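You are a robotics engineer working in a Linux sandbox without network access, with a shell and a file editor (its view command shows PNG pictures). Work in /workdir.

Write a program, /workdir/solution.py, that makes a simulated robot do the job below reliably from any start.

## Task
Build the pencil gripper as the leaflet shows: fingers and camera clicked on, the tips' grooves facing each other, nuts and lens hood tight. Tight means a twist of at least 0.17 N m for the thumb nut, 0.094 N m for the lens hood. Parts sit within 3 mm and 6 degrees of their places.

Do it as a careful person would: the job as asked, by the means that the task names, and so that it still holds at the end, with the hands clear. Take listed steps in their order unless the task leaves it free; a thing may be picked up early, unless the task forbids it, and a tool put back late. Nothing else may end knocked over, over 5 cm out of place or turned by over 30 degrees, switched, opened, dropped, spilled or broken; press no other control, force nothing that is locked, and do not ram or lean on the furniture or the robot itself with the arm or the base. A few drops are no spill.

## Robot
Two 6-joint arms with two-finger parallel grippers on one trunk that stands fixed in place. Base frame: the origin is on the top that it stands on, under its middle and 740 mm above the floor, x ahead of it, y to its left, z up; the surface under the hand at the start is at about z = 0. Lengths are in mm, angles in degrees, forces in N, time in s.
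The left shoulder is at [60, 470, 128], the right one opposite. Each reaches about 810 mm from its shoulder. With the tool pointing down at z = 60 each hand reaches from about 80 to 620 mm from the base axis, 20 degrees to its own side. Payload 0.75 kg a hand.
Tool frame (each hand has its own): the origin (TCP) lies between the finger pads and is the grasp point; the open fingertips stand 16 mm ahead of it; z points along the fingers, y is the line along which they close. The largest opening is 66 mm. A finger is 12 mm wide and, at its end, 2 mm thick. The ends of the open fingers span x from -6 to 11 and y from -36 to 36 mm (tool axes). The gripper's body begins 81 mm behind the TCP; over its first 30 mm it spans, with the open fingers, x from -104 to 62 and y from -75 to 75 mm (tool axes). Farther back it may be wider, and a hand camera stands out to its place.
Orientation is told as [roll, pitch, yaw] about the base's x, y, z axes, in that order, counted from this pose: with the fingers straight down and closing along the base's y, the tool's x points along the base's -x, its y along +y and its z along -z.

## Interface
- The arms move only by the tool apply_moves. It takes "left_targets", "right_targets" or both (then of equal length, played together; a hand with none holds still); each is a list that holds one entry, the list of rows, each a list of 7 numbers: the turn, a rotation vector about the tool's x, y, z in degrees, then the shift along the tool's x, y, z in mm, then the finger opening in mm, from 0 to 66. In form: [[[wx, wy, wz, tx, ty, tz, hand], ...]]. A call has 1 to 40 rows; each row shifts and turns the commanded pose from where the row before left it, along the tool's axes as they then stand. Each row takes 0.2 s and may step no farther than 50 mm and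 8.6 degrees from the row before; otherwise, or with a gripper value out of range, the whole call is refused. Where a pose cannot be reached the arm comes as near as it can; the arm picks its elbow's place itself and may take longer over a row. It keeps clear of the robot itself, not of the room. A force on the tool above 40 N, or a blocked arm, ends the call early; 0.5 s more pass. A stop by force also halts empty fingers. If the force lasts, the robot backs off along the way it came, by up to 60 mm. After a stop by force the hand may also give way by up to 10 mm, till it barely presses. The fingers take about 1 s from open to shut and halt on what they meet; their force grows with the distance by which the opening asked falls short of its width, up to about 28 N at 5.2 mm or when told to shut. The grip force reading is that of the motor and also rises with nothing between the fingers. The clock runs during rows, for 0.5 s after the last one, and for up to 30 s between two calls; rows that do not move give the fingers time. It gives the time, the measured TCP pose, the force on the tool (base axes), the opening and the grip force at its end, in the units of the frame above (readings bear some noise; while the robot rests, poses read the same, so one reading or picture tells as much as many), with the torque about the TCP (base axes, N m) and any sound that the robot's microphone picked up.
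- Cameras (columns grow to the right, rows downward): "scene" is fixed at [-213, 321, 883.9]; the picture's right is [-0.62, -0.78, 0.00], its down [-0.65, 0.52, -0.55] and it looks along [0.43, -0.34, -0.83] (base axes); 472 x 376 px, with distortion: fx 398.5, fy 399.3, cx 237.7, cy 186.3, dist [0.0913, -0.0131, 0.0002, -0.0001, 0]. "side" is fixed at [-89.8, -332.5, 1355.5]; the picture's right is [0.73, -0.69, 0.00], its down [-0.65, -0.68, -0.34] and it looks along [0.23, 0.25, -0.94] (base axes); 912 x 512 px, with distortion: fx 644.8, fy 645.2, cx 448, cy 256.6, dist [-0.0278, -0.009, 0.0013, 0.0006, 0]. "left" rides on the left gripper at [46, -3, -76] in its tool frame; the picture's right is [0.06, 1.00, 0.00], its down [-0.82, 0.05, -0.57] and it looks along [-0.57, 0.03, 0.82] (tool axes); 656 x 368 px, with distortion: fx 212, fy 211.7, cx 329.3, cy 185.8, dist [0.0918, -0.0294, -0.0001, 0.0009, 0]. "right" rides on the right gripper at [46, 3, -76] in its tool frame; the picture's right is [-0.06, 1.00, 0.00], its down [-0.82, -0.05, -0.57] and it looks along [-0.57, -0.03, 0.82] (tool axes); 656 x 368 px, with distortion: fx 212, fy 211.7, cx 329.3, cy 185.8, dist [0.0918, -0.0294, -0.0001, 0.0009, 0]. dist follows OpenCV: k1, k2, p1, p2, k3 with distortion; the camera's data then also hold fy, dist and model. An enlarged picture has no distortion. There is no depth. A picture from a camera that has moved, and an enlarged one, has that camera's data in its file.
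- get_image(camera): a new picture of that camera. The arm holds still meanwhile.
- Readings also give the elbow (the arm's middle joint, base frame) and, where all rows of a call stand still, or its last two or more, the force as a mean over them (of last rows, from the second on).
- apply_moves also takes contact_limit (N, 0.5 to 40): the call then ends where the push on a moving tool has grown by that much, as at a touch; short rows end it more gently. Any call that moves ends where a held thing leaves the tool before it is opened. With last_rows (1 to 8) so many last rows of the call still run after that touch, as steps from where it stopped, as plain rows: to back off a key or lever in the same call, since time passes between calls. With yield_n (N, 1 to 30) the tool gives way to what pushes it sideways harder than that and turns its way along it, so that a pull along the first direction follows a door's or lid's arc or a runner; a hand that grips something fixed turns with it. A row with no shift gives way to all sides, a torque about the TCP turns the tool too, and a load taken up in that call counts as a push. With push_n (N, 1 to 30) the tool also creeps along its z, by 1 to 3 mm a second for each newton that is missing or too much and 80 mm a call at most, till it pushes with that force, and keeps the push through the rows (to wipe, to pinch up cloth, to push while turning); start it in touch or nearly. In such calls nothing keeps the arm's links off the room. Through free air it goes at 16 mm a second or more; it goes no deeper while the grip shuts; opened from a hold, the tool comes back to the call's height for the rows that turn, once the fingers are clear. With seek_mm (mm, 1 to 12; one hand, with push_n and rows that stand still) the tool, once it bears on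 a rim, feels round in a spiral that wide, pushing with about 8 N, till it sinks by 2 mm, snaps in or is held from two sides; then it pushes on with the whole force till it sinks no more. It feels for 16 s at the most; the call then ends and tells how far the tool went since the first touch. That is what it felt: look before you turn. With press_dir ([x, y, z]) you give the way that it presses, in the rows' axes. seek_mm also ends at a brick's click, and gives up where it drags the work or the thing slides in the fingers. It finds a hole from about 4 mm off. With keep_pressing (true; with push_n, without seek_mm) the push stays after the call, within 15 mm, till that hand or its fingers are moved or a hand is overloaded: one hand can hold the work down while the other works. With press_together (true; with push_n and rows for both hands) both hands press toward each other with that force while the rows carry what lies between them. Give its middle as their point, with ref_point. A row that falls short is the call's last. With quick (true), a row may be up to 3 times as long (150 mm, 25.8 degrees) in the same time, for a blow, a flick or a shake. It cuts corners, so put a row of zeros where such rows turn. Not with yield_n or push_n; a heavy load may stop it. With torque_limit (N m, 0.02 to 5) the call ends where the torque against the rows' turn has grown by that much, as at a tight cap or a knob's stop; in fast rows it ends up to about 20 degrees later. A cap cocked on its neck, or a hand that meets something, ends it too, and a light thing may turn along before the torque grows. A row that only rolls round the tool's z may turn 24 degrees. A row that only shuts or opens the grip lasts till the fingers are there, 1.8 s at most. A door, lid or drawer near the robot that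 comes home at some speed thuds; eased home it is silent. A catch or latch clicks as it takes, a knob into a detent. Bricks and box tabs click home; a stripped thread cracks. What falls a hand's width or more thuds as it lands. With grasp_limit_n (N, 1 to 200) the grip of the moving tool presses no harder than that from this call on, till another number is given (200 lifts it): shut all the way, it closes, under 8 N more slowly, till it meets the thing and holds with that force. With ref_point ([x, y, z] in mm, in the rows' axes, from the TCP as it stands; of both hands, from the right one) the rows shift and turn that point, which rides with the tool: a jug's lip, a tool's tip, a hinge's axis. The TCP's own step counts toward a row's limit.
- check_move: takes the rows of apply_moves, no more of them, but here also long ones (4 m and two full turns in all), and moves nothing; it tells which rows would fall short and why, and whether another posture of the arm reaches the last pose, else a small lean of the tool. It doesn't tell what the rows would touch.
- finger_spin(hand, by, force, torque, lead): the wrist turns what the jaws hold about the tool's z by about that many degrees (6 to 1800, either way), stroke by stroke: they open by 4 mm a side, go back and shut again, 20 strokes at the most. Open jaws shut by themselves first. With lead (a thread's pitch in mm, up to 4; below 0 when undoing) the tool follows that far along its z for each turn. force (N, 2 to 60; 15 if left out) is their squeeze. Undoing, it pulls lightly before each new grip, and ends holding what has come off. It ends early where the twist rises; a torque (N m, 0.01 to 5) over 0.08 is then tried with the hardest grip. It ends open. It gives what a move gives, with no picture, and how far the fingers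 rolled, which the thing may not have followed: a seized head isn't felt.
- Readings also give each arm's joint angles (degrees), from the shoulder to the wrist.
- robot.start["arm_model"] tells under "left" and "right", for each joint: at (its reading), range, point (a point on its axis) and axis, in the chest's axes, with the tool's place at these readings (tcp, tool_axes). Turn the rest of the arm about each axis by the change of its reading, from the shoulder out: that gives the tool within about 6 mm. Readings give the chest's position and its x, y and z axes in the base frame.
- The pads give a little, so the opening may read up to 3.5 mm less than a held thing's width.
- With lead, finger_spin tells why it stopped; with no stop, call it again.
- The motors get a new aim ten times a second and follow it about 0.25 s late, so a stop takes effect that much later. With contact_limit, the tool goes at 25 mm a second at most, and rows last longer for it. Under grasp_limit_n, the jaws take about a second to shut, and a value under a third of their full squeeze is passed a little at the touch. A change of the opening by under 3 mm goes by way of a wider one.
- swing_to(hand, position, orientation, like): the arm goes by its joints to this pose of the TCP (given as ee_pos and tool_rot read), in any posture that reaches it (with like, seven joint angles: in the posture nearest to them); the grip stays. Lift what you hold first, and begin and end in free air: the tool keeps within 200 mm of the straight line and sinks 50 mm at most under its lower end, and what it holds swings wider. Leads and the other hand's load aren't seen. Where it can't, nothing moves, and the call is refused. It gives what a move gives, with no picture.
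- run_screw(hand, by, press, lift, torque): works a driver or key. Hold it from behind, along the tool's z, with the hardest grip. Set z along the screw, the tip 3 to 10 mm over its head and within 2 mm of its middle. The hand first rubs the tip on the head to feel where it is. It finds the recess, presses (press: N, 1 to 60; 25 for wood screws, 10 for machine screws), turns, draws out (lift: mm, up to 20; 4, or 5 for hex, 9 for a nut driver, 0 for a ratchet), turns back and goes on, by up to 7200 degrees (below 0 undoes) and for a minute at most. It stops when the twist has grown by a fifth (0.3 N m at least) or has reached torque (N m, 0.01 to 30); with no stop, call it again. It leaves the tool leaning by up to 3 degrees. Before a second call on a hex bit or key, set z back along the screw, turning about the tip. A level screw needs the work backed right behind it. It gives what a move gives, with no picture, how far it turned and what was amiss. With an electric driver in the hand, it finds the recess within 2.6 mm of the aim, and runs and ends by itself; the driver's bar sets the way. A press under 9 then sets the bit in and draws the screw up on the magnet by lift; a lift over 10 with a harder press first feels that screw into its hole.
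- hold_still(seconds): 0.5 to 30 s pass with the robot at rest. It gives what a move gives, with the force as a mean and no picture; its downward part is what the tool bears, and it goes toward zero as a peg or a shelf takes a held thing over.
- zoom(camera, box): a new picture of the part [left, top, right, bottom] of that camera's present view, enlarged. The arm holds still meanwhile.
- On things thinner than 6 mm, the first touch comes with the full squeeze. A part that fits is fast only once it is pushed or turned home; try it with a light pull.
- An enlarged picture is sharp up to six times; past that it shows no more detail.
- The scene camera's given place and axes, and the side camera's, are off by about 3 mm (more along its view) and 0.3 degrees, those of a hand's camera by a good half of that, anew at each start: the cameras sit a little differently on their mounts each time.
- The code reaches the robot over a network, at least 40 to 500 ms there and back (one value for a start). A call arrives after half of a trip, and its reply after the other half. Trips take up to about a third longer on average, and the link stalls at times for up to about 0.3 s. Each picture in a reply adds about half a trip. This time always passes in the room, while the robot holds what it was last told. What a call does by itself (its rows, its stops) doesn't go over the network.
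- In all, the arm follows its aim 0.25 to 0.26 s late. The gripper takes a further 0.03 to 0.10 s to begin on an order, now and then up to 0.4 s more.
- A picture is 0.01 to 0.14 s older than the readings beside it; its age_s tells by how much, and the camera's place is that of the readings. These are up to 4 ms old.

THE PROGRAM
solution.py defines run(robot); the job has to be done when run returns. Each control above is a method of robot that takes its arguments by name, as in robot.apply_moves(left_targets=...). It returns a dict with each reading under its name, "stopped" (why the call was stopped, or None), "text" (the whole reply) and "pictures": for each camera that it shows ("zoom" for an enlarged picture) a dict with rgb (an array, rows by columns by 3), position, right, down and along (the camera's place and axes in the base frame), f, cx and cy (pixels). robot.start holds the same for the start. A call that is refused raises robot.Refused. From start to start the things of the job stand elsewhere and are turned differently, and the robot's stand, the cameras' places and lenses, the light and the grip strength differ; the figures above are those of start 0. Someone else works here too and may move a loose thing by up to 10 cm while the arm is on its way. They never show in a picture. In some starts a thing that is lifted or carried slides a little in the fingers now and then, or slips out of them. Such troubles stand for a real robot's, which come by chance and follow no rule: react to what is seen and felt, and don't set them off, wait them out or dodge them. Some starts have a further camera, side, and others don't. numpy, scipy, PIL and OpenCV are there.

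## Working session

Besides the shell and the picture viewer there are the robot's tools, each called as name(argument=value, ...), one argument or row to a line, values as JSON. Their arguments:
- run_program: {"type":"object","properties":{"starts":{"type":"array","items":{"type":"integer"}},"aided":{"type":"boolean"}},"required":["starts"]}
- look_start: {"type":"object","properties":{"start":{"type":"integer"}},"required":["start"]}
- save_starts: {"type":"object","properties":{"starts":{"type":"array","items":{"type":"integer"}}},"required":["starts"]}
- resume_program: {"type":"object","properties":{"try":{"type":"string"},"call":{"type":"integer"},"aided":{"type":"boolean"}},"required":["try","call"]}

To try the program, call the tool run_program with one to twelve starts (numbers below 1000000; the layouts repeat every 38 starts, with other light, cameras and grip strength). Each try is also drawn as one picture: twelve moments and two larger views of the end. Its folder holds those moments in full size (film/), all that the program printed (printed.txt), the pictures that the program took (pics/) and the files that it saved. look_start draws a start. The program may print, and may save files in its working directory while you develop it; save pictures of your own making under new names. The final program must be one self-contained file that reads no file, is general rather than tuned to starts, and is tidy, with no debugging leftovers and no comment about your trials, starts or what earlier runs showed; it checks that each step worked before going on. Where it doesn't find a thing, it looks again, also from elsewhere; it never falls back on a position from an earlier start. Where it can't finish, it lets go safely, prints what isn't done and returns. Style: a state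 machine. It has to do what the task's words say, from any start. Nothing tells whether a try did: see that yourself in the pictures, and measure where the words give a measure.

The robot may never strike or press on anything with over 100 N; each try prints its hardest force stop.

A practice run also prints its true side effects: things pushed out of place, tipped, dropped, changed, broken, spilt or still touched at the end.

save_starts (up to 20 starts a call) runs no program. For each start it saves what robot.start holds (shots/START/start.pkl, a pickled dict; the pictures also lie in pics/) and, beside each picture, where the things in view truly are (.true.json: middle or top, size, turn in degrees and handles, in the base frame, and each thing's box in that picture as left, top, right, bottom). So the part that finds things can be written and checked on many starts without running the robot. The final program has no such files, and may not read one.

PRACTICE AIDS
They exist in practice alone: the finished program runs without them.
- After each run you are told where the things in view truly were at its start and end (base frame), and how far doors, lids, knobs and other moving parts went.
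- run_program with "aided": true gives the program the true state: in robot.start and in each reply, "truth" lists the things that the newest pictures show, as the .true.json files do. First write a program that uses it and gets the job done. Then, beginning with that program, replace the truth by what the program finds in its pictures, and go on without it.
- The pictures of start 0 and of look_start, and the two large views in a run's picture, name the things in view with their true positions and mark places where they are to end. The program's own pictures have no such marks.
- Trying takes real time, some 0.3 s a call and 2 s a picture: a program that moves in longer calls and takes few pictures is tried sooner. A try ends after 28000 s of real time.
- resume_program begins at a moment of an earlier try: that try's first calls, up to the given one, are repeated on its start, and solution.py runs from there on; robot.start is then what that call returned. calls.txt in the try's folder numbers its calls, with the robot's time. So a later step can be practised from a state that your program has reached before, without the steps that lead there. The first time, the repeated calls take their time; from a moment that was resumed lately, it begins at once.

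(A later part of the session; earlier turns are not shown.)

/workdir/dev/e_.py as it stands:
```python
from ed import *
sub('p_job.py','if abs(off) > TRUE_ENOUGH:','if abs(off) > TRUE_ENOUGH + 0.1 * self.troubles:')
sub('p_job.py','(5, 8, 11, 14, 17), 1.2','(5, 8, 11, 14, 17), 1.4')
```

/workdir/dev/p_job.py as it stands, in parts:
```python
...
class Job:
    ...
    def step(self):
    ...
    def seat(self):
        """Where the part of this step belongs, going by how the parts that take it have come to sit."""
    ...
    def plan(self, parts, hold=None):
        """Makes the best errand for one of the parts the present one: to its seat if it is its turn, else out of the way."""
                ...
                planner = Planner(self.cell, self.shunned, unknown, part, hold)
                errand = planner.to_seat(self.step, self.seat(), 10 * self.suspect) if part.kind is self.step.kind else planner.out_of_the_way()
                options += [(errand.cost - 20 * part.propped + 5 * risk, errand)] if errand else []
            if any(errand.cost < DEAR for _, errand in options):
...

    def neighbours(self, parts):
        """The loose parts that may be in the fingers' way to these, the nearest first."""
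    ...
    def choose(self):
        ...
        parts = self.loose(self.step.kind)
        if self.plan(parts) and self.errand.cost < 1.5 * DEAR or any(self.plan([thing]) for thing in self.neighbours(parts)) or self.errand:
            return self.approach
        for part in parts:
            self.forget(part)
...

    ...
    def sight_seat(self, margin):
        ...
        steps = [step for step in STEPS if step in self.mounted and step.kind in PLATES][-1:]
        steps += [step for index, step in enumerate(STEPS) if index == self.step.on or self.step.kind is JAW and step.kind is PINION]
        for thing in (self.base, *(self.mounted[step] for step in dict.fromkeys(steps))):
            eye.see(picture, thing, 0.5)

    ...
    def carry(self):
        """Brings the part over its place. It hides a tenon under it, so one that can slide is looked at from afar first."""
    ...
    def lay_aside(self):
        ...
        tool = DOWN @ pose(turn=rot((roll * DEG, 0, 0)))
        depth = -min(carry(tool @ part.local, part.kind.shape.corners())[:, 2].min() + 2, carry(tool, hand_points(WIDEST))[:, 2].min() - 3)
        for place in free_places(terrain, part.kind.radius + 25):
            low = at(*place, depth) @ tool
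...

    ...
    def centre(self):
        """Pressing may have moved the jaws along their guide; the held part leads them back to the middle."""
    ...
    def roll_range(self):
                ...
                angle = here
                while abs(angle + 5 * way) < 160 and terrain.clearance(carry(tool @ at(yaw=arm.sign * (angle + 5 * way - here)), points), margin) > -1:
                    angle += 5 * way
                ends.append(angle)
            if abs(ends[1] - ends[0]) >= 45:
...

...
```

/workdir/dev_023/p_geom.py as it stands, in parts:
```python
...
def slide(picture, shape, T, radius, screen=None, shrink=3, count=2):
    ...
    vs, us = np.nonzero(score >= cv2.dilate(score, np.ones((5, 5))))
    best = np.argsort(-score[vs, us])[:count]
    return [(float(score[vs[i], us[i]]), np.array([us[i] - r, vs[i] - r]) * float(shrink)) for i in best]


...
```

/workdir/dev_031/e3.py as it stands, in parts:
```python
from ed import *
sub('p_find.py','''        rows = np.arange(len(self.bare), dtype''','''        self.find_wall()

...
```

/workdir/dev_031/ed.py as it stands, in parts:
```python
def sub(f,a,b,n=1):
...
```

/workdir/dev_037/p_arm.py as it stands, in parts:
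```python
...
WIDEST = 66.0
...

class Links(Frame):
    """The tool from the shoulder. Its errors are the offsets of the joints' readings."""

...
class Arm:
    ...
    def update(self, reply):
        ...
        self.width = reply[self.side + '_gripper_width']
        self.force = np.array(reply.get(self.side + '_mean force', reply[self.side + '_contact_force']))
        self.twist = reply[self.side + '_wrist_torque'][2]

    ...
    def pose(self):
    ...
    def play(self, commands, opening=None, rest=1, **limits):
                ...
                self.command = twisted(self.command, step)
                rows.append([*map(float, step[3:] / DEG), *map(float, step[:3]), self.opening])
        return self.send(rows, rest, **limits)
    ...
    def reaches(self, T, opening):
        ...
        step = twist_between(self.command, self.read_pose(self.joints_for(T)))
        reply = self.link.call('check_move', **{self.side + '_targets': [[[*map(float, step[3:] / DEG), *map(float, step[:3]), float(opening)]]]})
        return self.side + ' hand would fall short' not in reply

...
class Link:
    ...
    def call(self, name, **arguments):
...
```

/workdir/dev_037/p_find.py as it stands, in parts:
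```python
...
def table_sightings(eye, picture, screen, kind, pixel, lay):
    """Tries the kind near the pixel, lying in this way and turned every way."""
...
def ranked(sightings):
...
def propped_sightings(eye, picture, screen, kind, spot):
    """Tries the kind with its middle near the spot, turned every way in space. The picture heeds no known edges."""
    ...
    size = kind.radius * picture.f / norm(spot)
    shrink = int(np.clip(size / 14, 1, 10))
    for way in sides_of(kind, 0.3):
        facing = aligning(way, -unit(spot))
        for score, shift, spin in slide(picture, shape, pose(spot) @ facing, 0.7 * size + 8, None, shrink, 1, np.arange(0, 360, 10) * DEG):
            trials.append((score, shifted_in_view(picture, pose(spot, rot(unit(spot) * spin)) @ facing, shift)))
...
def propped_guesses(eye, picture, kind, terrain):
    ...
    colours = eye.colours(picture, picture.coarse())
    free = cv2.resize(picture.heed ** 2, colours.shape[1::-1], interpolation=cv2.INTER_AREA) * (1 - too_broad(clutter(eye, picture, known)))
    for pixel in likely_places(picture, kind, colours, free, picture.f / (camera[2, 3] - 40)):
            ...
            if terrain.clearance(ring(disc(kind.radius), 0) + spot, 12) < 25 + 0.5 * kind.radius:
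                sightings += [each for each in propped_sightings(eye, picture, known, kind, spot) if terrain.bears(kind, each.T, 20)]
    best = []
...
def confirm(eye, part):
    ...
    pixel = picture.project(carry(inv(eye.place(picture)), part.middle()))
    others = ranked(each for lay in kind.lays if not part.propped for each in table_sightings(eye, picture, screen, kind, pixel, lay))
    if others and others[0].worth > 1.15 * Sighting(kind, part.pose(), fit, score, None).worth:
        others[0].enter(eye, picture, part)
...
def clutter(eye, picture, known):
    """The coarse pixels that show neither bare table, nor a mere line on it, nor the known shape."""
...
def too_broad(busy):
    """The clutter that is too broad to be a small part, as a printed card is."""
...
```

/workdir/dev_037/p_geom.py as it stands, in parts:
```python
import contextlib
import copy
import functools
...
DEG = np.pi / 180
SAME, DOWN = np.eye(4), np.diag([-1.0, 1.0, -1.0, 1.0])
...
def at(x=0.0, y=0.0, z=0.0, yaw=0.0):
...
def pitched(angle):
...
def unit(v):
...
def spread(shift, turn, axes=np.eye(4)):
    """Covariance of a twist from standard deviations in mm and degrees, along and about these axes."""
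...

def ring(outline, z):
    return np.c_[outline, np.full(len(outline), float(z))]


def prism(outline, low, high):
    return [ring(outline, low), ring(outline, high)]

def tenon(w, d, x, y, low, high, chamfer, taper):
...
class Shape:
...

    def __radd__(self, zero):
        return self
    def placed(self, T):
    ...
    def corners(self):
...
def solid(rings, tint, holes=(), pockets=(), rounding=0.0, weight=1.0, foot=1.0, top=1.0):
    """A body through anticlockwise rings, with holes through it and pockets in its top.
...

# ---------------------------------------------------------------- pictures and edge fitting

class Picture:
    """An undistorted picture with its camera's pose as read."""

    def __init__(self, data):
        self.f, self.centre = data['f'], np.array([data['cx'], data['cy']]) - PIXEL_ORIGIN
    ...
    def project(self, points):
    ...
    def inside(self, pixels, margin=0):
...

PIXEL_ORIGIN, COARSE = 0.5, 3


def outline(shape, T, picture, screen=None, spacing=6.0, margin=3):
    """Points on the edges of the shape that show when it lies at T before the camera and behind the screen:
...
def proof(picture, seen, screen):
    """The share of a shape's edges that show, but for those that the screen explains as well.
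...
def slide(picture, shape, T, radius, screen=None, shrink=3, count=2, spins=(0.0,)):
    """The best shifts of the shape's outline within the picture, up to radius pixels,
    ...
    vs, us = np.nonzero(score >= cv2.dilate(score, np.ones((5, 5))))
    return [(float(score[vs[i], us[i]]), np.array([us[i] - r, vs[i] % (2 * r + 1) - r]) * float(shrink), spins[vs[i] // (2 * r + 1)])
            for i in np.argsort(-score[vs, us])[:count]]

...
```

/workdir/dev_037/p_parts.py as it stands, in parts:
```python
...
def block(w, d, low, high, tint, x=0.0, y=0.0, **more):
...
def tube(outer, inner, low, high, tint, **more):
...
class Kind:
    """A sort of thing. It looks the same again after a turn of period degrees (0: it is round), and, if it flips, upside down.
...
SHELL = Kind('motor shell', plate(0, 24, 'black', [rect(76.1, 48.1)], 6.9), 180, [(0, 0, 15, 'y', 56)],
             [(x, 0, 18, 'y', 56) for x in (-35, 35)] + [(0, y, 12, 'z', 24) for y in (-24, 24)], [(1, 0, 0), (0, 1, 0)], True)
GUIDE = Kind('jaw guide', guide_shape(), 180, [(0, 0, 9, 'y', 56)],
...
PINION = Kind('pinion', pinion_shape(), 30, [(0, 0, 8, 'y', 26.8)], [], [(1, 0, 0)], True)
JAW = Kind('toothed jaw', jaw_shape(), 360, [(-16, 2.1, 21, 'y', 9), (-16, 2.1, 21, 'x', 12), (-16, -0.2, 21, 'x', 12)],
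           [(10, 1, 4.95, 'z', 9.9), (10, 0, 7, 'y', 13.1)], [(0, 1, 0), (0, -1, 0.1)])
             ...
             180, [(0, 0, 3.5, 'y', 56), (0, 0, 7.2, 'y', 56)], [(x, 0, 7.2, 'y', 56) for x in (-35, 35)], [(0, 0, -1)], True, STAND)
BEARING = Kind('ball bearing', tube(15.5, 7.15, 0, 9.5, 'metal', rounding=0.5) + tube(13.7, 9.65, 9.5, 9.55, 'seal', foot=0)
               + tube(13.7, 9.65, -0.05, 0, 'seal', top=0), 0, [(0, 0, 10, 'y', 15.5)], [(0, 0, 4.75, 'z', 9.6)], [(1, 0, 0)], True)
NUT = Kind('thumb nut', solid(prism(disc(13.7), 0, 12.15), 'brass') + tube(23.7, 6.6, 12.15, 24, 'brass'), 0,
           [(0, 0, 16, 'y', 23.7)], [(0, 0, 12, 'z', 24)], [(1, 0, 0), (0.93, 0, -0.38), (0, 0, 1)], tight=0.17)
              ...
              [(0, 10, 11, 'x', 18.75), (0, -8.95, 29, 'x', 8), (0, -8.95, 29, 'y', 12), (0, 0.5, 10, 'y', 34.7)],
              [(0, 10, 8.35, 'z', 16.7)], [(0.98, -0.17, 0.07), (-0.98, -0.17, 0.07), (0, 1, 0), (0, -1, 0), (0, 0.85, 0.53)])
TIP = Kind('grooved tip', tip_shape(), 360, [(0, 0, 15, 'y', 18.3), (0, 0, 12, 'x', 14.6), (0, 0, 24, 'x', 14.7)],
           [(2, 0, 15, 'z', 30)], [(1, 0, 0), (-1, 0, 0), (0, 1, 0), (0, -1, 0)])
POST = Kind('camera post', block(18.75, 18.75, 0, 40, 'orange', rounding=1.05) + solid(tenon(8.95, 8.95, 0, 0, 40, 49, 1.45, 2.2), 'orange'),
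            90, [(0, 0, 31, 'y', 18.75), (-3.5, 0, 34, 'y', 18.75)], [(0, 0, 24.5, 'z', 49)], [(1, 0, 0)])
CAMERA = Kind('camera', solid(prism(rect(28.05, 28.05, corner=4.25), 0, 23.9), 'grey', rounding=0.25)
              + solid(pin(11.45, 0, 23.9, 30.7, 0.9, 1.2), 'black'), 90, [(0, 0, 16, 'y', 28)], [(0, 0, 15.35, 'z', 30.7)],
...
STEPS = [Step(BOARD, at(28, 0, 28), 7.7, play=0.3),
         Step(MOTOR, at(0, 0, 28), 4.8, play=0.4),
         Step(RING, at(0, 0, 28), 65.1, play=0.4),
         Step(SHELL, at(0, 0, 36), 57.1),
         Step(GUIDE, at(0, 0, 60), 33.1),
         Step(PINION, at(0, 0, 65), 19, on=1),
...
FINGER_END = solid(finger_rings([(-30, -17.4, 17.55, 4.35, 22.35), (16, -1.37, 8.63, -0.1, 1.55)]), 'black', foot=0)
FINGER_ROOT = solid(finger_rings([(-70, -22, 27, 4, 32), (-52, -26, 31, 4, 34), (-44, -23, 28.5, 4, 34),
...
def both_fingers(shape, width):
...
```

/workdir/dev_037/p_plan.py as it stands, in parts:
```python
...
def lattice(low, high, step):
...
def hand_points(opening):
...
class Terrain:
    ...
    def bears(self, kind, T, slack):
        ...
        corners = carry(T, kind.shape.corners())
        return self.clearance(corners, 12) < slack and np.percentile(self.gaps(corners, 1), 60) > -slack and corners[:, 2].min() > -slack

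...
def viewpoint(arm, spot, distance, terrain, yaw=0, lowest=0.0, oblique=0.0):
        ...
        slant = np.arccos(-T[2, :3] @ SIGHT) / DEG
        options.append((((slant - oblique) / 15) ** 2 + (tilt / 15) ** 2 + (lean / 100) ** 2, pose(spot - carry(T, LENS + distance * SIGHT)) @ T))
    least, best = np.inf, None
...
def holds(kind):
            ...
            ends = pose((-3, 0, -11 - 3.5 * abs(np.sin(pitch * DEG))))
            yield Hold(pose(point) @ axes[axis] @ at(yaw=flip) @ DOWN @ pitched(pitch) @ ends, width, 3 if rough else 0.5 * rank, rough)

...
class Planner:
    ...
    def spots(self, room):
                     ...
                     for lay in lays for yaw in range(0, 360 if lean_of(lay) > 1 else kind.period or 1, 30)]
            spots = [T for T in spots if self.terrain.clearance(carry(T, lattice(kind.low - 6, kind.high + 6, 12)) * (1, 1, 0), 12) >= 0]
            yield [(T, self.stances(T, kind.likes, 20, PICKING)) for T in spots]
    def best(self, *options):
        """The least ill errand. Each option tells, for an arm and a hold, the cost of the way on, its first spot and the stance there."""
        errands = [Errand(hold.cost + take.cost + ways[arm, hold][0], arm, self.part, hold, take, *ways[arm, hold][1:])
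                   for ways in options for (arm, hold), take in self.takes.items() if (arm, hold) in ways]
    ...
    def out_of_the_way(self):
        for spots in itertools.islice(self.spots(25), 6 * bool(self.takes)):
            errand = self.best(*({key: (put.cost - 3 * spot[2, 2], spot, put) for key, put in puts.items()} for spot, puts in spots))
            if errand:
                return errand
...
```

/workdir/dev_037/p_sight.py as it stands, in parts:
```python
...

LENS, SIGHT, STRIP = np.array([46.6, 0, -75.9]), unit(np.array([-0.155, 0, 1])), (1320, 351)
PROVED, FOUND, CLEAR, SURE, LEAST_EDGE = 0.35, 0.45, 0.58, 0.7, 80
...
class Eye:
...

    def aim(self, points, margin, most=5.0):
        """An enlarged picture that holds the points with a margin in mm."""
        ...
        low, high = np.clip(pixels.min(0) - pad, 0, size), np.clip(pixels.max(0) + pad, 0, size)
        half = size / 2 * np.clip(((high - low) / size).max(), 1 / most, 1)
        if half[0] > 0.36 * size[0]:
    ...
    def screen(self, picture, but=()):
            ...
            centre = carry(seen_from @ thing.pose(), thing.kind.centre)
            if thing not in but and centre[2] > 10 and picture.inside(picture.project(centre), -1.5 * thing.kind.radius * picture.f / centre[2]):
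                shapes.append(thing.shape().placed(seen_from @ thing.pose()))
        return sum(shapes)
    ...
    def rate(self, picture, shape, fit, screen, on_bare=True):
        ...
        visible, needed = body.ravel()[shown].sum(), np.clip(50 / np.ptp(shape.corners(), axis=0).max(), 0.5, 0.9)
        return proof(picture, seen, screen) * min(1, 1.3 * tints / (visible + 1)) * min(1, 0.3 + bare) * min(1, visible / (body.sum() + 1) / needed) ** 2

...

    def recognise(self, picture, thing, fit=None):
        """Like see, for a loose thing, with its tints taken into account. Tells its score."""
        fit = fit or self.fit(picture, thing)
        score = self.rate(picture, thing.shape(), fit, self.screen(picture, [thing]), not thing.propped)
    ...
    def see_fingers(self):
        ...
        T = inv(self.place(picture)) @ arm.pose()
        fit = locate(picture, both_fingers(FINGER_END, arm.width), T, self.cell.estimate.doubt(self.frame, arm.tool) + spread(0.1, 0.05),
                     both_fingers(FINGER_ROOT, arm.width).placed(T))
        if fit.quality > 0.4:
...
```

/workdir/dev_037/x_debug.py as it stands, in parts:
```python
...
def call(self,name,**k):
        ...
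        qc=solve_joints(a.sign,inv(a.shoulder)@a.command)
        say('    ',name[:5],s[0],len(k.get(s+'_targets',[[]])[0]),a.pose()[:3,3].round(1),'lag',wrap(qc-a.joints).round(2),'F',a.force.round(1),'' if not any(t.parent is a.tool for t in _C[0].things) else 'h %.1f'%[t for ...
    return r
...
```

```bash
cd /workdir/dev; cat > e_t.py <<'E'
from ed import *
sub('p_geom.py','import contextlib\n','''"""Builds the pencil gripper.

The hand cameras fit models of the parts to their pictures. One Kalman filter takes in these fits, for the parts' poses and
for the errors of the arms' readings alike. Job, at the end, is the state machine that takes, mounts and checks each part.
"""
import contextlib
''')
sub('p_geom.py','''def ring(outline, z):
    return np.c_[outline, np.full(len(outline), float(z))]


def prism(outline, low, high):
    return [ring(outline, low), ring(outline, high)]''','''def ring(loop, z):
    return np.c_[loop, np.full(len(loop), float(z))]


def prism(loop, low, high):
    return [ring(loop, low), ring(loop, high)]''')
sub('p_geom.py','''PIXEL_ORIGIN, COARSE = 0.5, 3


''','')
sub('p_geom.py','''edge fitting

class Picture:''','''edge fitting

PIXEL_ORIGIN, COARSE = 0.5, 3


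class Picture:''')
sub('p_geom.py','def __radd__(self, zero):','def __radd__(self, _):')
sub('p_geom.py','''    return [(float(score[vs[i], us[i]]), np.array([us[i] - r, vs[i] % (2 * r + 1) - r]) * float(shrink), spins[vs[i] // (2 * r + 1)])
            for i in np.argsort(-score[vs, us])[:count]]''','''    best = np.argsort(-score[vs, us])[:count]
    return [(float(score[v, u]), np.array([u - r, v % (2 * r + 1) - r]) * float(shrink), spins[v // (2 * r + 1)])
            for v, u in zip(vs[best], us[best])]''')
sub('p_arm.py','''        self.force = np.array(reply.get(self.side + '_mean force', reply[self.side + '_contact_force']))
''','')
sub('x_debug.py',"'F',a.force.round(1),","'F',np.array(r.get(s+'_mean force',r[s+'_contact_force'])).round(1),")
sub('p_arm.py','''        reply = self.link.call('check_move', **{self.side + '_targets': [[[*map(float, step[3:] / DEG), *map(float, step[:3]), float(opening)]]]})
''','''        reply = self.link.call('check_move', **{self.side + '_targets': [[row_of(step, opening)]]})
''')
sub('p_arm.py','''rows.append([*map(float, step[3:] / DEG), *map(float, step[:3]), self.opening])''','''rows.append(row_of(step, self.opening))''')
sub('p_arm.py','''class Links(Frame):''','''def row_of(twist, opening):
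    return [float(value) for value in (*twist[3:] / DEG, *twist[:3], opening)]


class Links(Frame):''')
sub('p_sight.py','def aim(self, points, margin, most=5.0):','def aim(self, points, margin):')
sub('p_sight.py','.max(), 1 / most, 1)','.max(), 1 / MOST_ZOOM, 1)')
sub('p_sight.py','LENS, SIGHT, STRIP = np.array([46.6, 0, -75.9]), unit(np.array([-0.155, 0, 1])), (1320, 351)','LENS, SIGHT, STRIP, MOST_ZOOM = np.array([46.6, 0, -75.9]), unit(np.array([-0.155, 0, 1])), (1320, 351), 5.0')
sub('p_sight.py','''    def recognise(self, picture, thing, fit=None):
        """Like see, for a loose thing, with its tints taken into account. Tells its score."""
        fit = fit or self.fit(picture, thing)''','''    def recognise(self, picture, thing):
        """Like see, for a loose thing, with its tints taken into account. Tells its score."""
        fit = self.fit(picture, thing)''')
sub('p_sight.py','''            if thing not in but and centre[2] > 10 and picture.inside(picture.project(centre), -1.5 * thing.kind.radius * picture.f / centre[2]):
                shapes.append(thing.shape().placed(seen_from @ thing.pose()))''','''            if thing not in but and centre[2] > 10:
                if picture.inside(picture.project(centre), -1.5 * thing.kind.radius * picture.f / centre[2]):
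                    shapes.append(thing.shape().placed(seen_from @ thing.pose()))''')
sub('p_sight.py','''        return proof(picture, seen, screen) * min(1, 1.3 * tints / (visible + 1)) * min(1, 0.3 + bare) * min(1, visible / (body.sum() + 1) / needed) ** 2''','''        return (proof(picture, seen, screen) * min(1, 1.3 * tints / (visible + 1)) * min(1, 0.3 + bare)
                * min(1, visible / (body.sum() + 1) / needed) ** 2)''')
sub('p_sight.py','''        fit = locate(picture, both_fingers(FINGER_END, arm.width), T, self.cell.estimate.doubt(self.frame, arm.tool) + spread(0.1, 0.05),
                     both_fingers(FINGER_ROOT, arm.width).placed(T))''','''        doubt = self.cell.estimate.doubt(self.frame, arm.tool) + spread(0.1, 0.05)
        fit = locate(picture, both_fingers(FINGER_END, arm.width), T, doubt, both_fingers(FINGER_ROOT, arm.width).placed(T))''')
sub('p_find.py','''        for score, shift, spin in slide(picture, shape, pose(spot) @ facing, 0.7 * size + 8, None, shrink, 1, np.arange(0, 360, 10) * DEG):''','''        for score, shift, spin in slide(picture, shape, pose(spot) @ facing, 0.7 * size + 8, None, shrink, 1, spins):''')
sub('p_find.py','''    shrink = int(np.clip(size / 14, 1, 10))
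''','''    shrink, spins = int(np.clip(size / 14, 1, 10)), np.arange(0, 360, 10) * DEG
''')
sub('p_find.py','''    free = cv2.resize(picture.heed ** 2, colours.shape[1::-1], interpolation=cv2.INTER_AREA) * (1 - too_broad(clutter(eye, picture, known)))''','''    heed = cv2.resize(picture.heed ** 2, colours.shape[1::-1], interpolation=cv2.INTER_AREA)
    free = heed * (1 - too_broad(clutter(eye, picture, known)))''')
sub('p_find.py','''                sightings += [each for each in propped_sightings(eye, picture, known, kind, spot) if terrain.bears(kind, each.T, 20)]''','''                tried = propped_sightings(eye, picture, known, kind, spot)
                sightings += [each for each in tried if terrain.bears(kind, each.T, 20)]''')
sub('p_find.py','''    others = ranked(each for lay in kind.lays if not part.propped for each in table_sightings(eye, picture, screen, kind, pixel, lay))''','''    others = ranked(each for lay in kind.lays if not part.propped
                    for each in table_sightings(eye, picture, screen, kind, pixel, lay))''')
sub('p_job.py','''                errand = planner.to_seat(self.step, self.seat(), 10 * self.suspect) if part.kind is self.step.kind else planner.out_of_the_way()
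''','''                due = part.kind is self.step.kind
                errand = planner.to_seat(self.step, self.seat(), 10 * self.suspect) if due else planner.out_of_the_way()
''')
sub('p_job.py','''        if self.plan(parts) and self.errand.cost < 1.5 * DEAR or any(self.plan([thing]) for thing in self.neighbours(parts)) or self.errand:
            return self.approach
''','''        if self.plan(parts) and self.errand.cost < 1.5 * DEAR:
            return self.approach
        if any(self.plan([thing]) for thing in self.neighbours(parts)) or self.errand:
            return self.approach
''')
sub('p_job.py','''        steps += [step for index, step in enumerate(STEPS) if index == self.step.on or self.step.kind is JAW and step.kind is PINION]''','''        steps += [step for index, step in enumerate(STEPS)
                  if index == self.step.on or self.step.kind is JAW and step.kind is PINION]''')
sub('p_job.py','''        depth = -min(carry(tool @ part.local, part.kind.shape.corners())[:, 2].min() + 2, carry(tool, hand_points(WIDEST))[:, 2].min() - 3)''','''        depth = -min(carry(tool @ part.local, part.kind.shape.corners())[:, 2].min() + 2,
                     carry(tool, hand_points(WIDEST))[:, 2].min() - 3)''')
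sub('p_job.py','''                while abs(angle + 5 * way) < 160 and terrain.clearance(carry(tool @ at(yaw=arm.sign * (angle + 5 * way - here)), points), margin) > -1:
                    angle += 5 * way
''','''                while abs(angle + 5 * way) < 160:
                    if terrain.clearance(carry(tool @ at(yaw=arm.sign * (angle + 5 * way - here)), points), margin) <= -1:
                        break
                    angle += 5 * way
''')
sub('p_parts.py','''             [(x, 0, 18, 'y', 56) for x in (-35, 35)] + [(0, y, 12, 'z', 24) for y in (-24, 24)], [(1, 0, 0), (0, 1, 0)], True)''','''             [(x, 0, 18, 'y', 56) for x in (-35, 35)] + [(0, y, 12, 'z', 24) for y in (-24, 24)], [(1, 0, 0), (0, 1, 0)], True)''')
sub('p_parts.py',"""              [(0, 10, 8.35, 'z', 16.7)], [(0.98, -0.17, 0.07), (-0.98, -0.17, 0.07), (0, 1, 0), (0, -1, 0), (0, 0.85, 0.53)])""","""              [(0, 10, 8.35, 'z', 16.7)], [(0.98, -0.17, 0.07), (-0.98, -0.17, 0.07), (0, 1, 0), (0, -1, 0), (0, 0.85, 0.53)])""")
sub('p_parts.py',"""POST = Kind('camera post', block(18.75, 18.75, 0, 40, 'orange', rounding=1.05) + solid(tenon(8.95, 8.95, 0, 0, 40, 49, 1.45, 2.2), 'orange'),
            90, [(0, 0, 31, 'y', 18.75), (-3.5, 0, 34, 'y', 18.75)], [(0, 0, 24.5, 'z', 49)], [(1, 0, 0)])""","""POST = Kind('camera post', block(18.75, 18.75, 0, 40, 'orange', rounding=1.05)
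            + solid(tenon(8.95, 8.95, 0, 0, 40, 49, 1.45, 2.2), 'orange'),
            90, [(0, 0, 31, 'y', 18.75), (-3.5, 0, 34, 'y', 18.75)], [(0, 0, 24.5, 'z', 49)], [(1, 0, 0)])""")
sub('p_parts.py',"""BEARING = Kind('ball bearing', tube(15.5, 7.15, 0, 9.5, 'metal', rounding=0.5) + tube(13.7, 9.65, 9.5, 9.55, 'seal', foot=0)
               + tube(13.7, 9.65, -0.05, 0, 'seal', top=0), 0, [(0, 0, 10, 'y', 15.5)], [(0, 0, 4.75, 'z', 9.6)], [(1, 0, 0)], True)""","""BEARING = Kind('ball bearing', tube(15.5, 7.15, 0, 9.5, 'metal', rounding=0.5) + tube(13.7, 9.65, 9.5, 9.55, 'seal', foot=0)
               + tube(13.7, 9.65, -0.05, 0, 'seal', top=0),
               0, [(0, 0, 10, 'y', 15.5)], [(0, 0, 4.75, 'z', 9.6)], [(1, 0, 0)], True)""")
sub('p_plan.py','''        return self.clearance(corners, 12) < slack and np.percentile(self.gaps(corners, 1), 60) > -slack and corners[:, 2].min() > -slack''','''        return self.clearance(corners, 12) < slack and min(np.percentile(self.gaps(corners, 1), 60), corners[:, 2].min()) > -slack''')
sub('p_plan.py','''        options.append((((slant - oblique) / 15) ** 2 + (tilt / 15) ** 2 + (lean / 100) ** 2, pose(spot - carry(T, LENS + distance * SIGHT)) @ T))''','''        cost = ((slant - oblique) / 15) ** 2 + (tilt / 15) ** 2 + (lean / 100) ** 2
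        options.append((cost, pose(spot - carry(T, LENS + distance * SIGHT)) @ T))''')
sub('p_plan.py','''            yield Hold(pose(point) @ axes[axis] @ at(yaw=flip) @ DOWN @ pitched(pitch) @ ends, width, 3 if rough else 0.5 * rank, rough)''','''            tool = pose(point) @ axes[axis] @ at(yaw=flip) @ DOWN @ pitched(pitch) @ ends
            yield Hold(tool, width, 3 if rough else 0.5 * rank, rough)''')
sub('p_plan.py','''            spots = [T for T in spots if self.terrain.clearance(carry(T, lattice(kind.low - 6, kind.high + 6, 12)) * (1, 1, 0), 12) >= 0]''','''            points = lattice(kind.low - 6, kind.high + 6, 12)
            spots = [T for T in spots if self.terrain.clearance(carry(T, points) * (1, 1, 0), 12) >= 0]''')
sub('p_plan.py','''        """The least ill errand. Each option tells, for an arm and a hold, the cost of the way on, its first spot and the stance there."""''','''        """The least ill errand. Each option tells, for an arm and a hold, the cost of the way on,
        its first spot and the stance there."""''')
sub('p_plan.py','''            errand = self.best(*({key: (put.cost - 3 * spot[2, 2], spot, put) for key, put in puts.items()} for spot, puts in spots))''','''            errand = self.best(*({key: (put.cost - 3 * spot[2, 2], spot, put) for key, put in puts.items()}
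                                 for spot, puts in spots))''')
E
python e_t.py && python build.py && python chk.py; export OMP_NUM_THREADS=1 OPENBLAS_NUM_THREADS=1; cat tjob.py; time python tjob.py 3 | tail -5; grep -n "build.py\|import" build.py; head -20 ../solution.py
```

```text
2557 lines
unused param __radd__ _
max line 133 lines >130: 12 >140: 0
17 # A pose is a 4x4 matrix; a twist is (shift in mm, rotation vector in rad) in the pose's own axes.
132         self.sides = sides      # the faces' borders: start, end
133         self.owner = owner      # the face of each side
134         self.planes = planes    # for each face: a point and the normal
135         self.tints = tints      # for each face: the name of its colour
136         self.edges = edges      # start, end, the two faces' normals, (rounding, weight, 0)
777 # The axes of the base: x along its studs, y toward the camera post, z up. A part's origin is under its middle.
999 # Each tint's brightness (as a logarithm), redness and blueness against the table's colour: mean and scatter.
1716 # The gaps beside the part, the margins round the fingers, and how ill those serve.
1720 # Unknown things are taken to be as high as a tall part, and lower only where that leaves no fair way.
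# blind kinematic dry run of the whole job on a saved start: truth + guessed extras, no vision
import sys,pickle,os,json,time,io,contextlib
os.makedirs('/tmp/fake',exist_ok=True);os.chdir('/tmp/fake');sys.path.insert(0,'/workdir/dev')
ns={};exec(compile(open('/workdir/solution.py').read(),'solution.py','exec'),ns);globals().update(ns)
KN={k.name:k for k in KINDS};KN.update({'gripper motor':MOTOR,'wrist camera':CAMERA})
class Fake:
    class Refused(Exception): pass
    def __init__(s,S):
        s.start=pickle.load(open(f'/workdir/shots/{S}/start.pkl','rb'));s.r={k:v for k,v in s.start.items() if k!='pictures'};s.r['stopped']=None;s.r['text']='';s.n=0;s.t=0
        s.T={a:at(60,-470*g,128.2)@linkage(g,np.delete(s.r[a+'_joint angles'],2))[0] for a,g in(('left',-1),('right',1))}
    def out(s):
        for a,g in(('left',-1),('right',1)):
            q=solve_joints(g,inv(at(60,-470*g,128.2))@s.T[a]);q=q-JOINT_LAG.mean(0)*0;T=at(60,-470*g,128.2)@linkage(g,q)[0]
            s.r[a+'_joint angles']=np.insert(q,2,0);s.r[a+'_ee_pos']=T[:3,3];s.r[a+'_tool_rot']=Rotation.from_matrix((T@DOWN)[:3,:3]).as_euler('xyz',degrees=True);s.r[a+'_mean force']=[0,0,0]
            s.r[a+'_wrist_torque']=[0,0,.4 if 'torque_limit' not in s.k else .05]
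        s.r['text']='heard: snap' if s.job.remaining() and s.job.step.clicks else '';s.n+=1
        return dict(s.r)
    def apply_moves(s,**k):
        s.k=k
        for a in s.T:
            for row in k.get(a+'_targets',[[]])[0]:
                assert norm(np.array(row[:2]))<8.6 and norm(np.array(row[3:6]))<50;s.t+=.2
                s.T[a]=twisted(s.T[a],np.r_[row[3:6],np.array(row[:3])*DEG]);s.r[a+'_gripper_width']=row[6] or s.job.errand.hold.width-1
        s.r['stopped']='torque' if 'torque_limit' in k and getattr(s.job,'turned',0)>600 else None
        return s.out()
    def swing_to(s,**k): s.k=k;return s.out()
    def check_move(s,**k): return {'text':''}
    def zoom(s,camera,box): return {'text':'','pictures':{'zoom':s.start['pictures'][camera]}}
    def get_image(s,camera): return {'text':'','pictures':{camera:s.start['pictures'][camera]}}
JOINT_LAG[:]=0;LAG_RANGE[:]=0
Eye.has_sunk=lambda *a:0;Eye.see=lambda *a,**k:True;Eye.refit=lambda *a:None;Eye.aim=lambda *a:None;ns['confirm']=lambda *a:True;ns['proof']=lambda *a:1;Eye.screen=lambda *a:None;Eye.refit=lambda *a:Fit(SAME,0,0,1,100)
_h=Job.height;Job.height=lambda s:max(_h(s),0)
def main(S,edit=None):
    R=Fake(S);j=R.job=Job(R);c=j.cell;L=pickle.load(open(f'/workdir/dev/layouts/{S}.pkl','rb'))
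    for name,T in L['things']:
        t=c.add(KN[name],T,spread(.1,.1));t.score=.9;t.resting=t.kind.rest is not None
    c.ground.seen,c.ground.bare=L['seen'],L['bare'];c.ground.find_wall();j.survey=j.choose
    if edit: edit(j)
    log=[];g=j.grasp
    def grasp():
        e=j.errand;log.append(f"{e.arm.side[0]}:{e.part.kind.name.split()[-1]}({e.cost:.0f},{lean_of(e.hold.tool):.0f})"+('' if e.spot is None else f'>{e.spot[:2,3].round()}{np.degrees(np.arccos(np.clip(e.spot[2,2],-1,1))):.0f}'));return g()
    j.grasp=grasp;t=time.process_time();b=io.StringIO()
    j.search=j.finish
    with contextlib.redirect_stdout(b): j.run()
    print(S,'%.0fs cpu %d calls'%(time.process_time()-t,R.n),' '.join(log),'|',b.getvalue().replace('\n','; '),flush=True)
if __name__=='__main__':
    for S in sys.argv[1:]: main(int(S))
3 28s cpu 574 calls l:board(3,24) r:motor(0,0) r:ring(0,0) l:shell(2,16) l:guide(2,16) r:pinion(1,0) r:jaw(0,0) r:jaw(2,16) l:cover(2,16) r:bearing(2,24) r:nut(1,0) r:nut(0,0) r:finger(1,0) r:finger(1,0) r:tip(0,0) r:tip(1,8) r:post(1,8) r:camera(1,8) r:hood(0,0) | the gripper is built; 
1:# build.py [extra dev files...]: concatenates the parts into ../solution.py
2:import sys,re,os
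6:    s=open(f'/workdir/dev/{p}.py').read();s=re.sub(r'^from [px]_\w+ import \*\n+','',s,flags=re.M)
"""Builds the pencil gripper.

The hand cameras fit models of the parts to their pictures. One Kalman filter takes in these fits, for the parts' poses and
for the errors of the arms' readings alike. Job, at the end, is the state machine that takes, mounts and checks each part.
"""
import contextlib
import copy
import functools
import itertools

import numpy as np
import cv2
from scipy.spatial.distance import cdist
from scipy.spatial.transform import Rotation

# ---------------------------------------------------------------- poses
# A pose is a 4x4 matrix; a twist is (shift in mm, rotation vector in rad) in the pose's own axes.

DEG = np.pi / 180
SAME, DOWN = np.eye(4), np.diag([-1.0, 1.0, -1.0, 1.0])
real	0m28.655s
user	0m26.852s
sys	0m1.567s
```

```bash
cd /workdir/dev; export OMP_NUM_THREADS=1 OPENBLAS_NUM_THREADS=1; head -30 tfind.py; cp -r layouts /tmp/layouts_bak; time python tfind.py 2 2>&1 | tail -8
```

```text
from replay import *
import p_find
ALL=[BASE]+list(dict.fromkeys(s.kind for s in STEPS))
sel=[int(x) for x in sys.argv[1:] if x.isdigit()]
for f in recs():
    S=int(f.split('start')[1].split('/')[0])
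    if sel and S not in sel: continue
    t0=time.process_time();ims=[];views=[]
    for job,n,a,p in panoramas(f,[2,1,3,0,4,7,6,8,5,9]):
        c=job.cell;see_again(a.eye,p);scan(a.eye,p,job.unsure());ims.append((n,overlay(p,a.eye,c.things)));views.append((a,a.joints,p))
    cv2.imwrite(f'/tmp/f_{S}.jpg',np.vstack([np.hstack([dict(ims)[i+5],dict(ims)[i]]) for i in range(4,-1,-1)])[...,::-1])
    G=c.ground;job.prune()
    for a,q,p in views: G.mark(a.eye,p,a.pose_at(q)@a.camera.local@p.turn)
    job.prune();pickle.dump(dict(things=[(t.kind.name,t.pose()) for t in c.lying()],seen=G.seen,bare=G.bare),open(f'/workdir/dev/layouts/{S}.pkl','wb'))
    im=np.dstack([np.minimum(G.heights(60)*3,255),G.bare*90,G.seen*90]).astype(np.uint8);im=cv2.resize(im,None,fx=2,fy=2,interpolation=0)
    for t in c.things: cv2.polylines(im,[((cv2.convexHull(carry(t.pose(),t.shape().corners())[:,:2].astype(np.float32))[:,0]-G.CORNER)/2)[:,::-1].astype(np.int32)],True,(255,255,255))
    cv2.imwrite(f'/tmp/g_{S}.png',im[::-1,::-1][70:480,140:-140,::-1])
    out=[];left=c.lying();worst=1;errs=[]
    for t in job.truth:
        k=KN[t['name']];T=true_pose(t);m=[x for x in left if x.kind is k and norm(x.pose()[:3,3]-T[:3,3])<25]
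        if not m: out.append(f"MISSED {k.name} {t['centre']}");continue
        left.remove(m[0]);worst=min(worst,m[0].score);errs.append(norm(m[0].pose()[:3,3]-T[:3,3]))
        dy=wrap(yaw_of(m[0].pose())-t['yaw'],k.period) if k.period else 0
        if abs(dy)>6: out.append(f'YAW {k.name} {dy:.0f}')
    for k in (BASE,FINGER,CAMERA,HOOD):
        m=sorted([x for x in left if x.kind is k],key=lambda x:-x.score)
        if not m: out.append('MISSED '+k.name);continue
        left.remove(m[0]);out.append(f'{k.name.split()[-1]} {m[0].score:.2f}'+(f' {m[0].pose()[:2,3].round()} {yaw_of(m[0].pose()):.1f}' if k is BASE else ''))
    out+=[f'EXTRA {x.kind.name} {x.pose()[:2,3].round()} {x.score:.2f}' for x in left]
    print(S,'%.0fs worst %.2f err %.1f'%(time.process_time()-t0,worst,max(errs)),'; '.join(out),flush=True)
2 76s worst 0.65 err 5.5 base 0.85 [318.   3.] -90.2; finger 0.75; camera 0.77; hood 0.91
real	1m17.453s
user	1m16.472s
sys	0m0.739s
```

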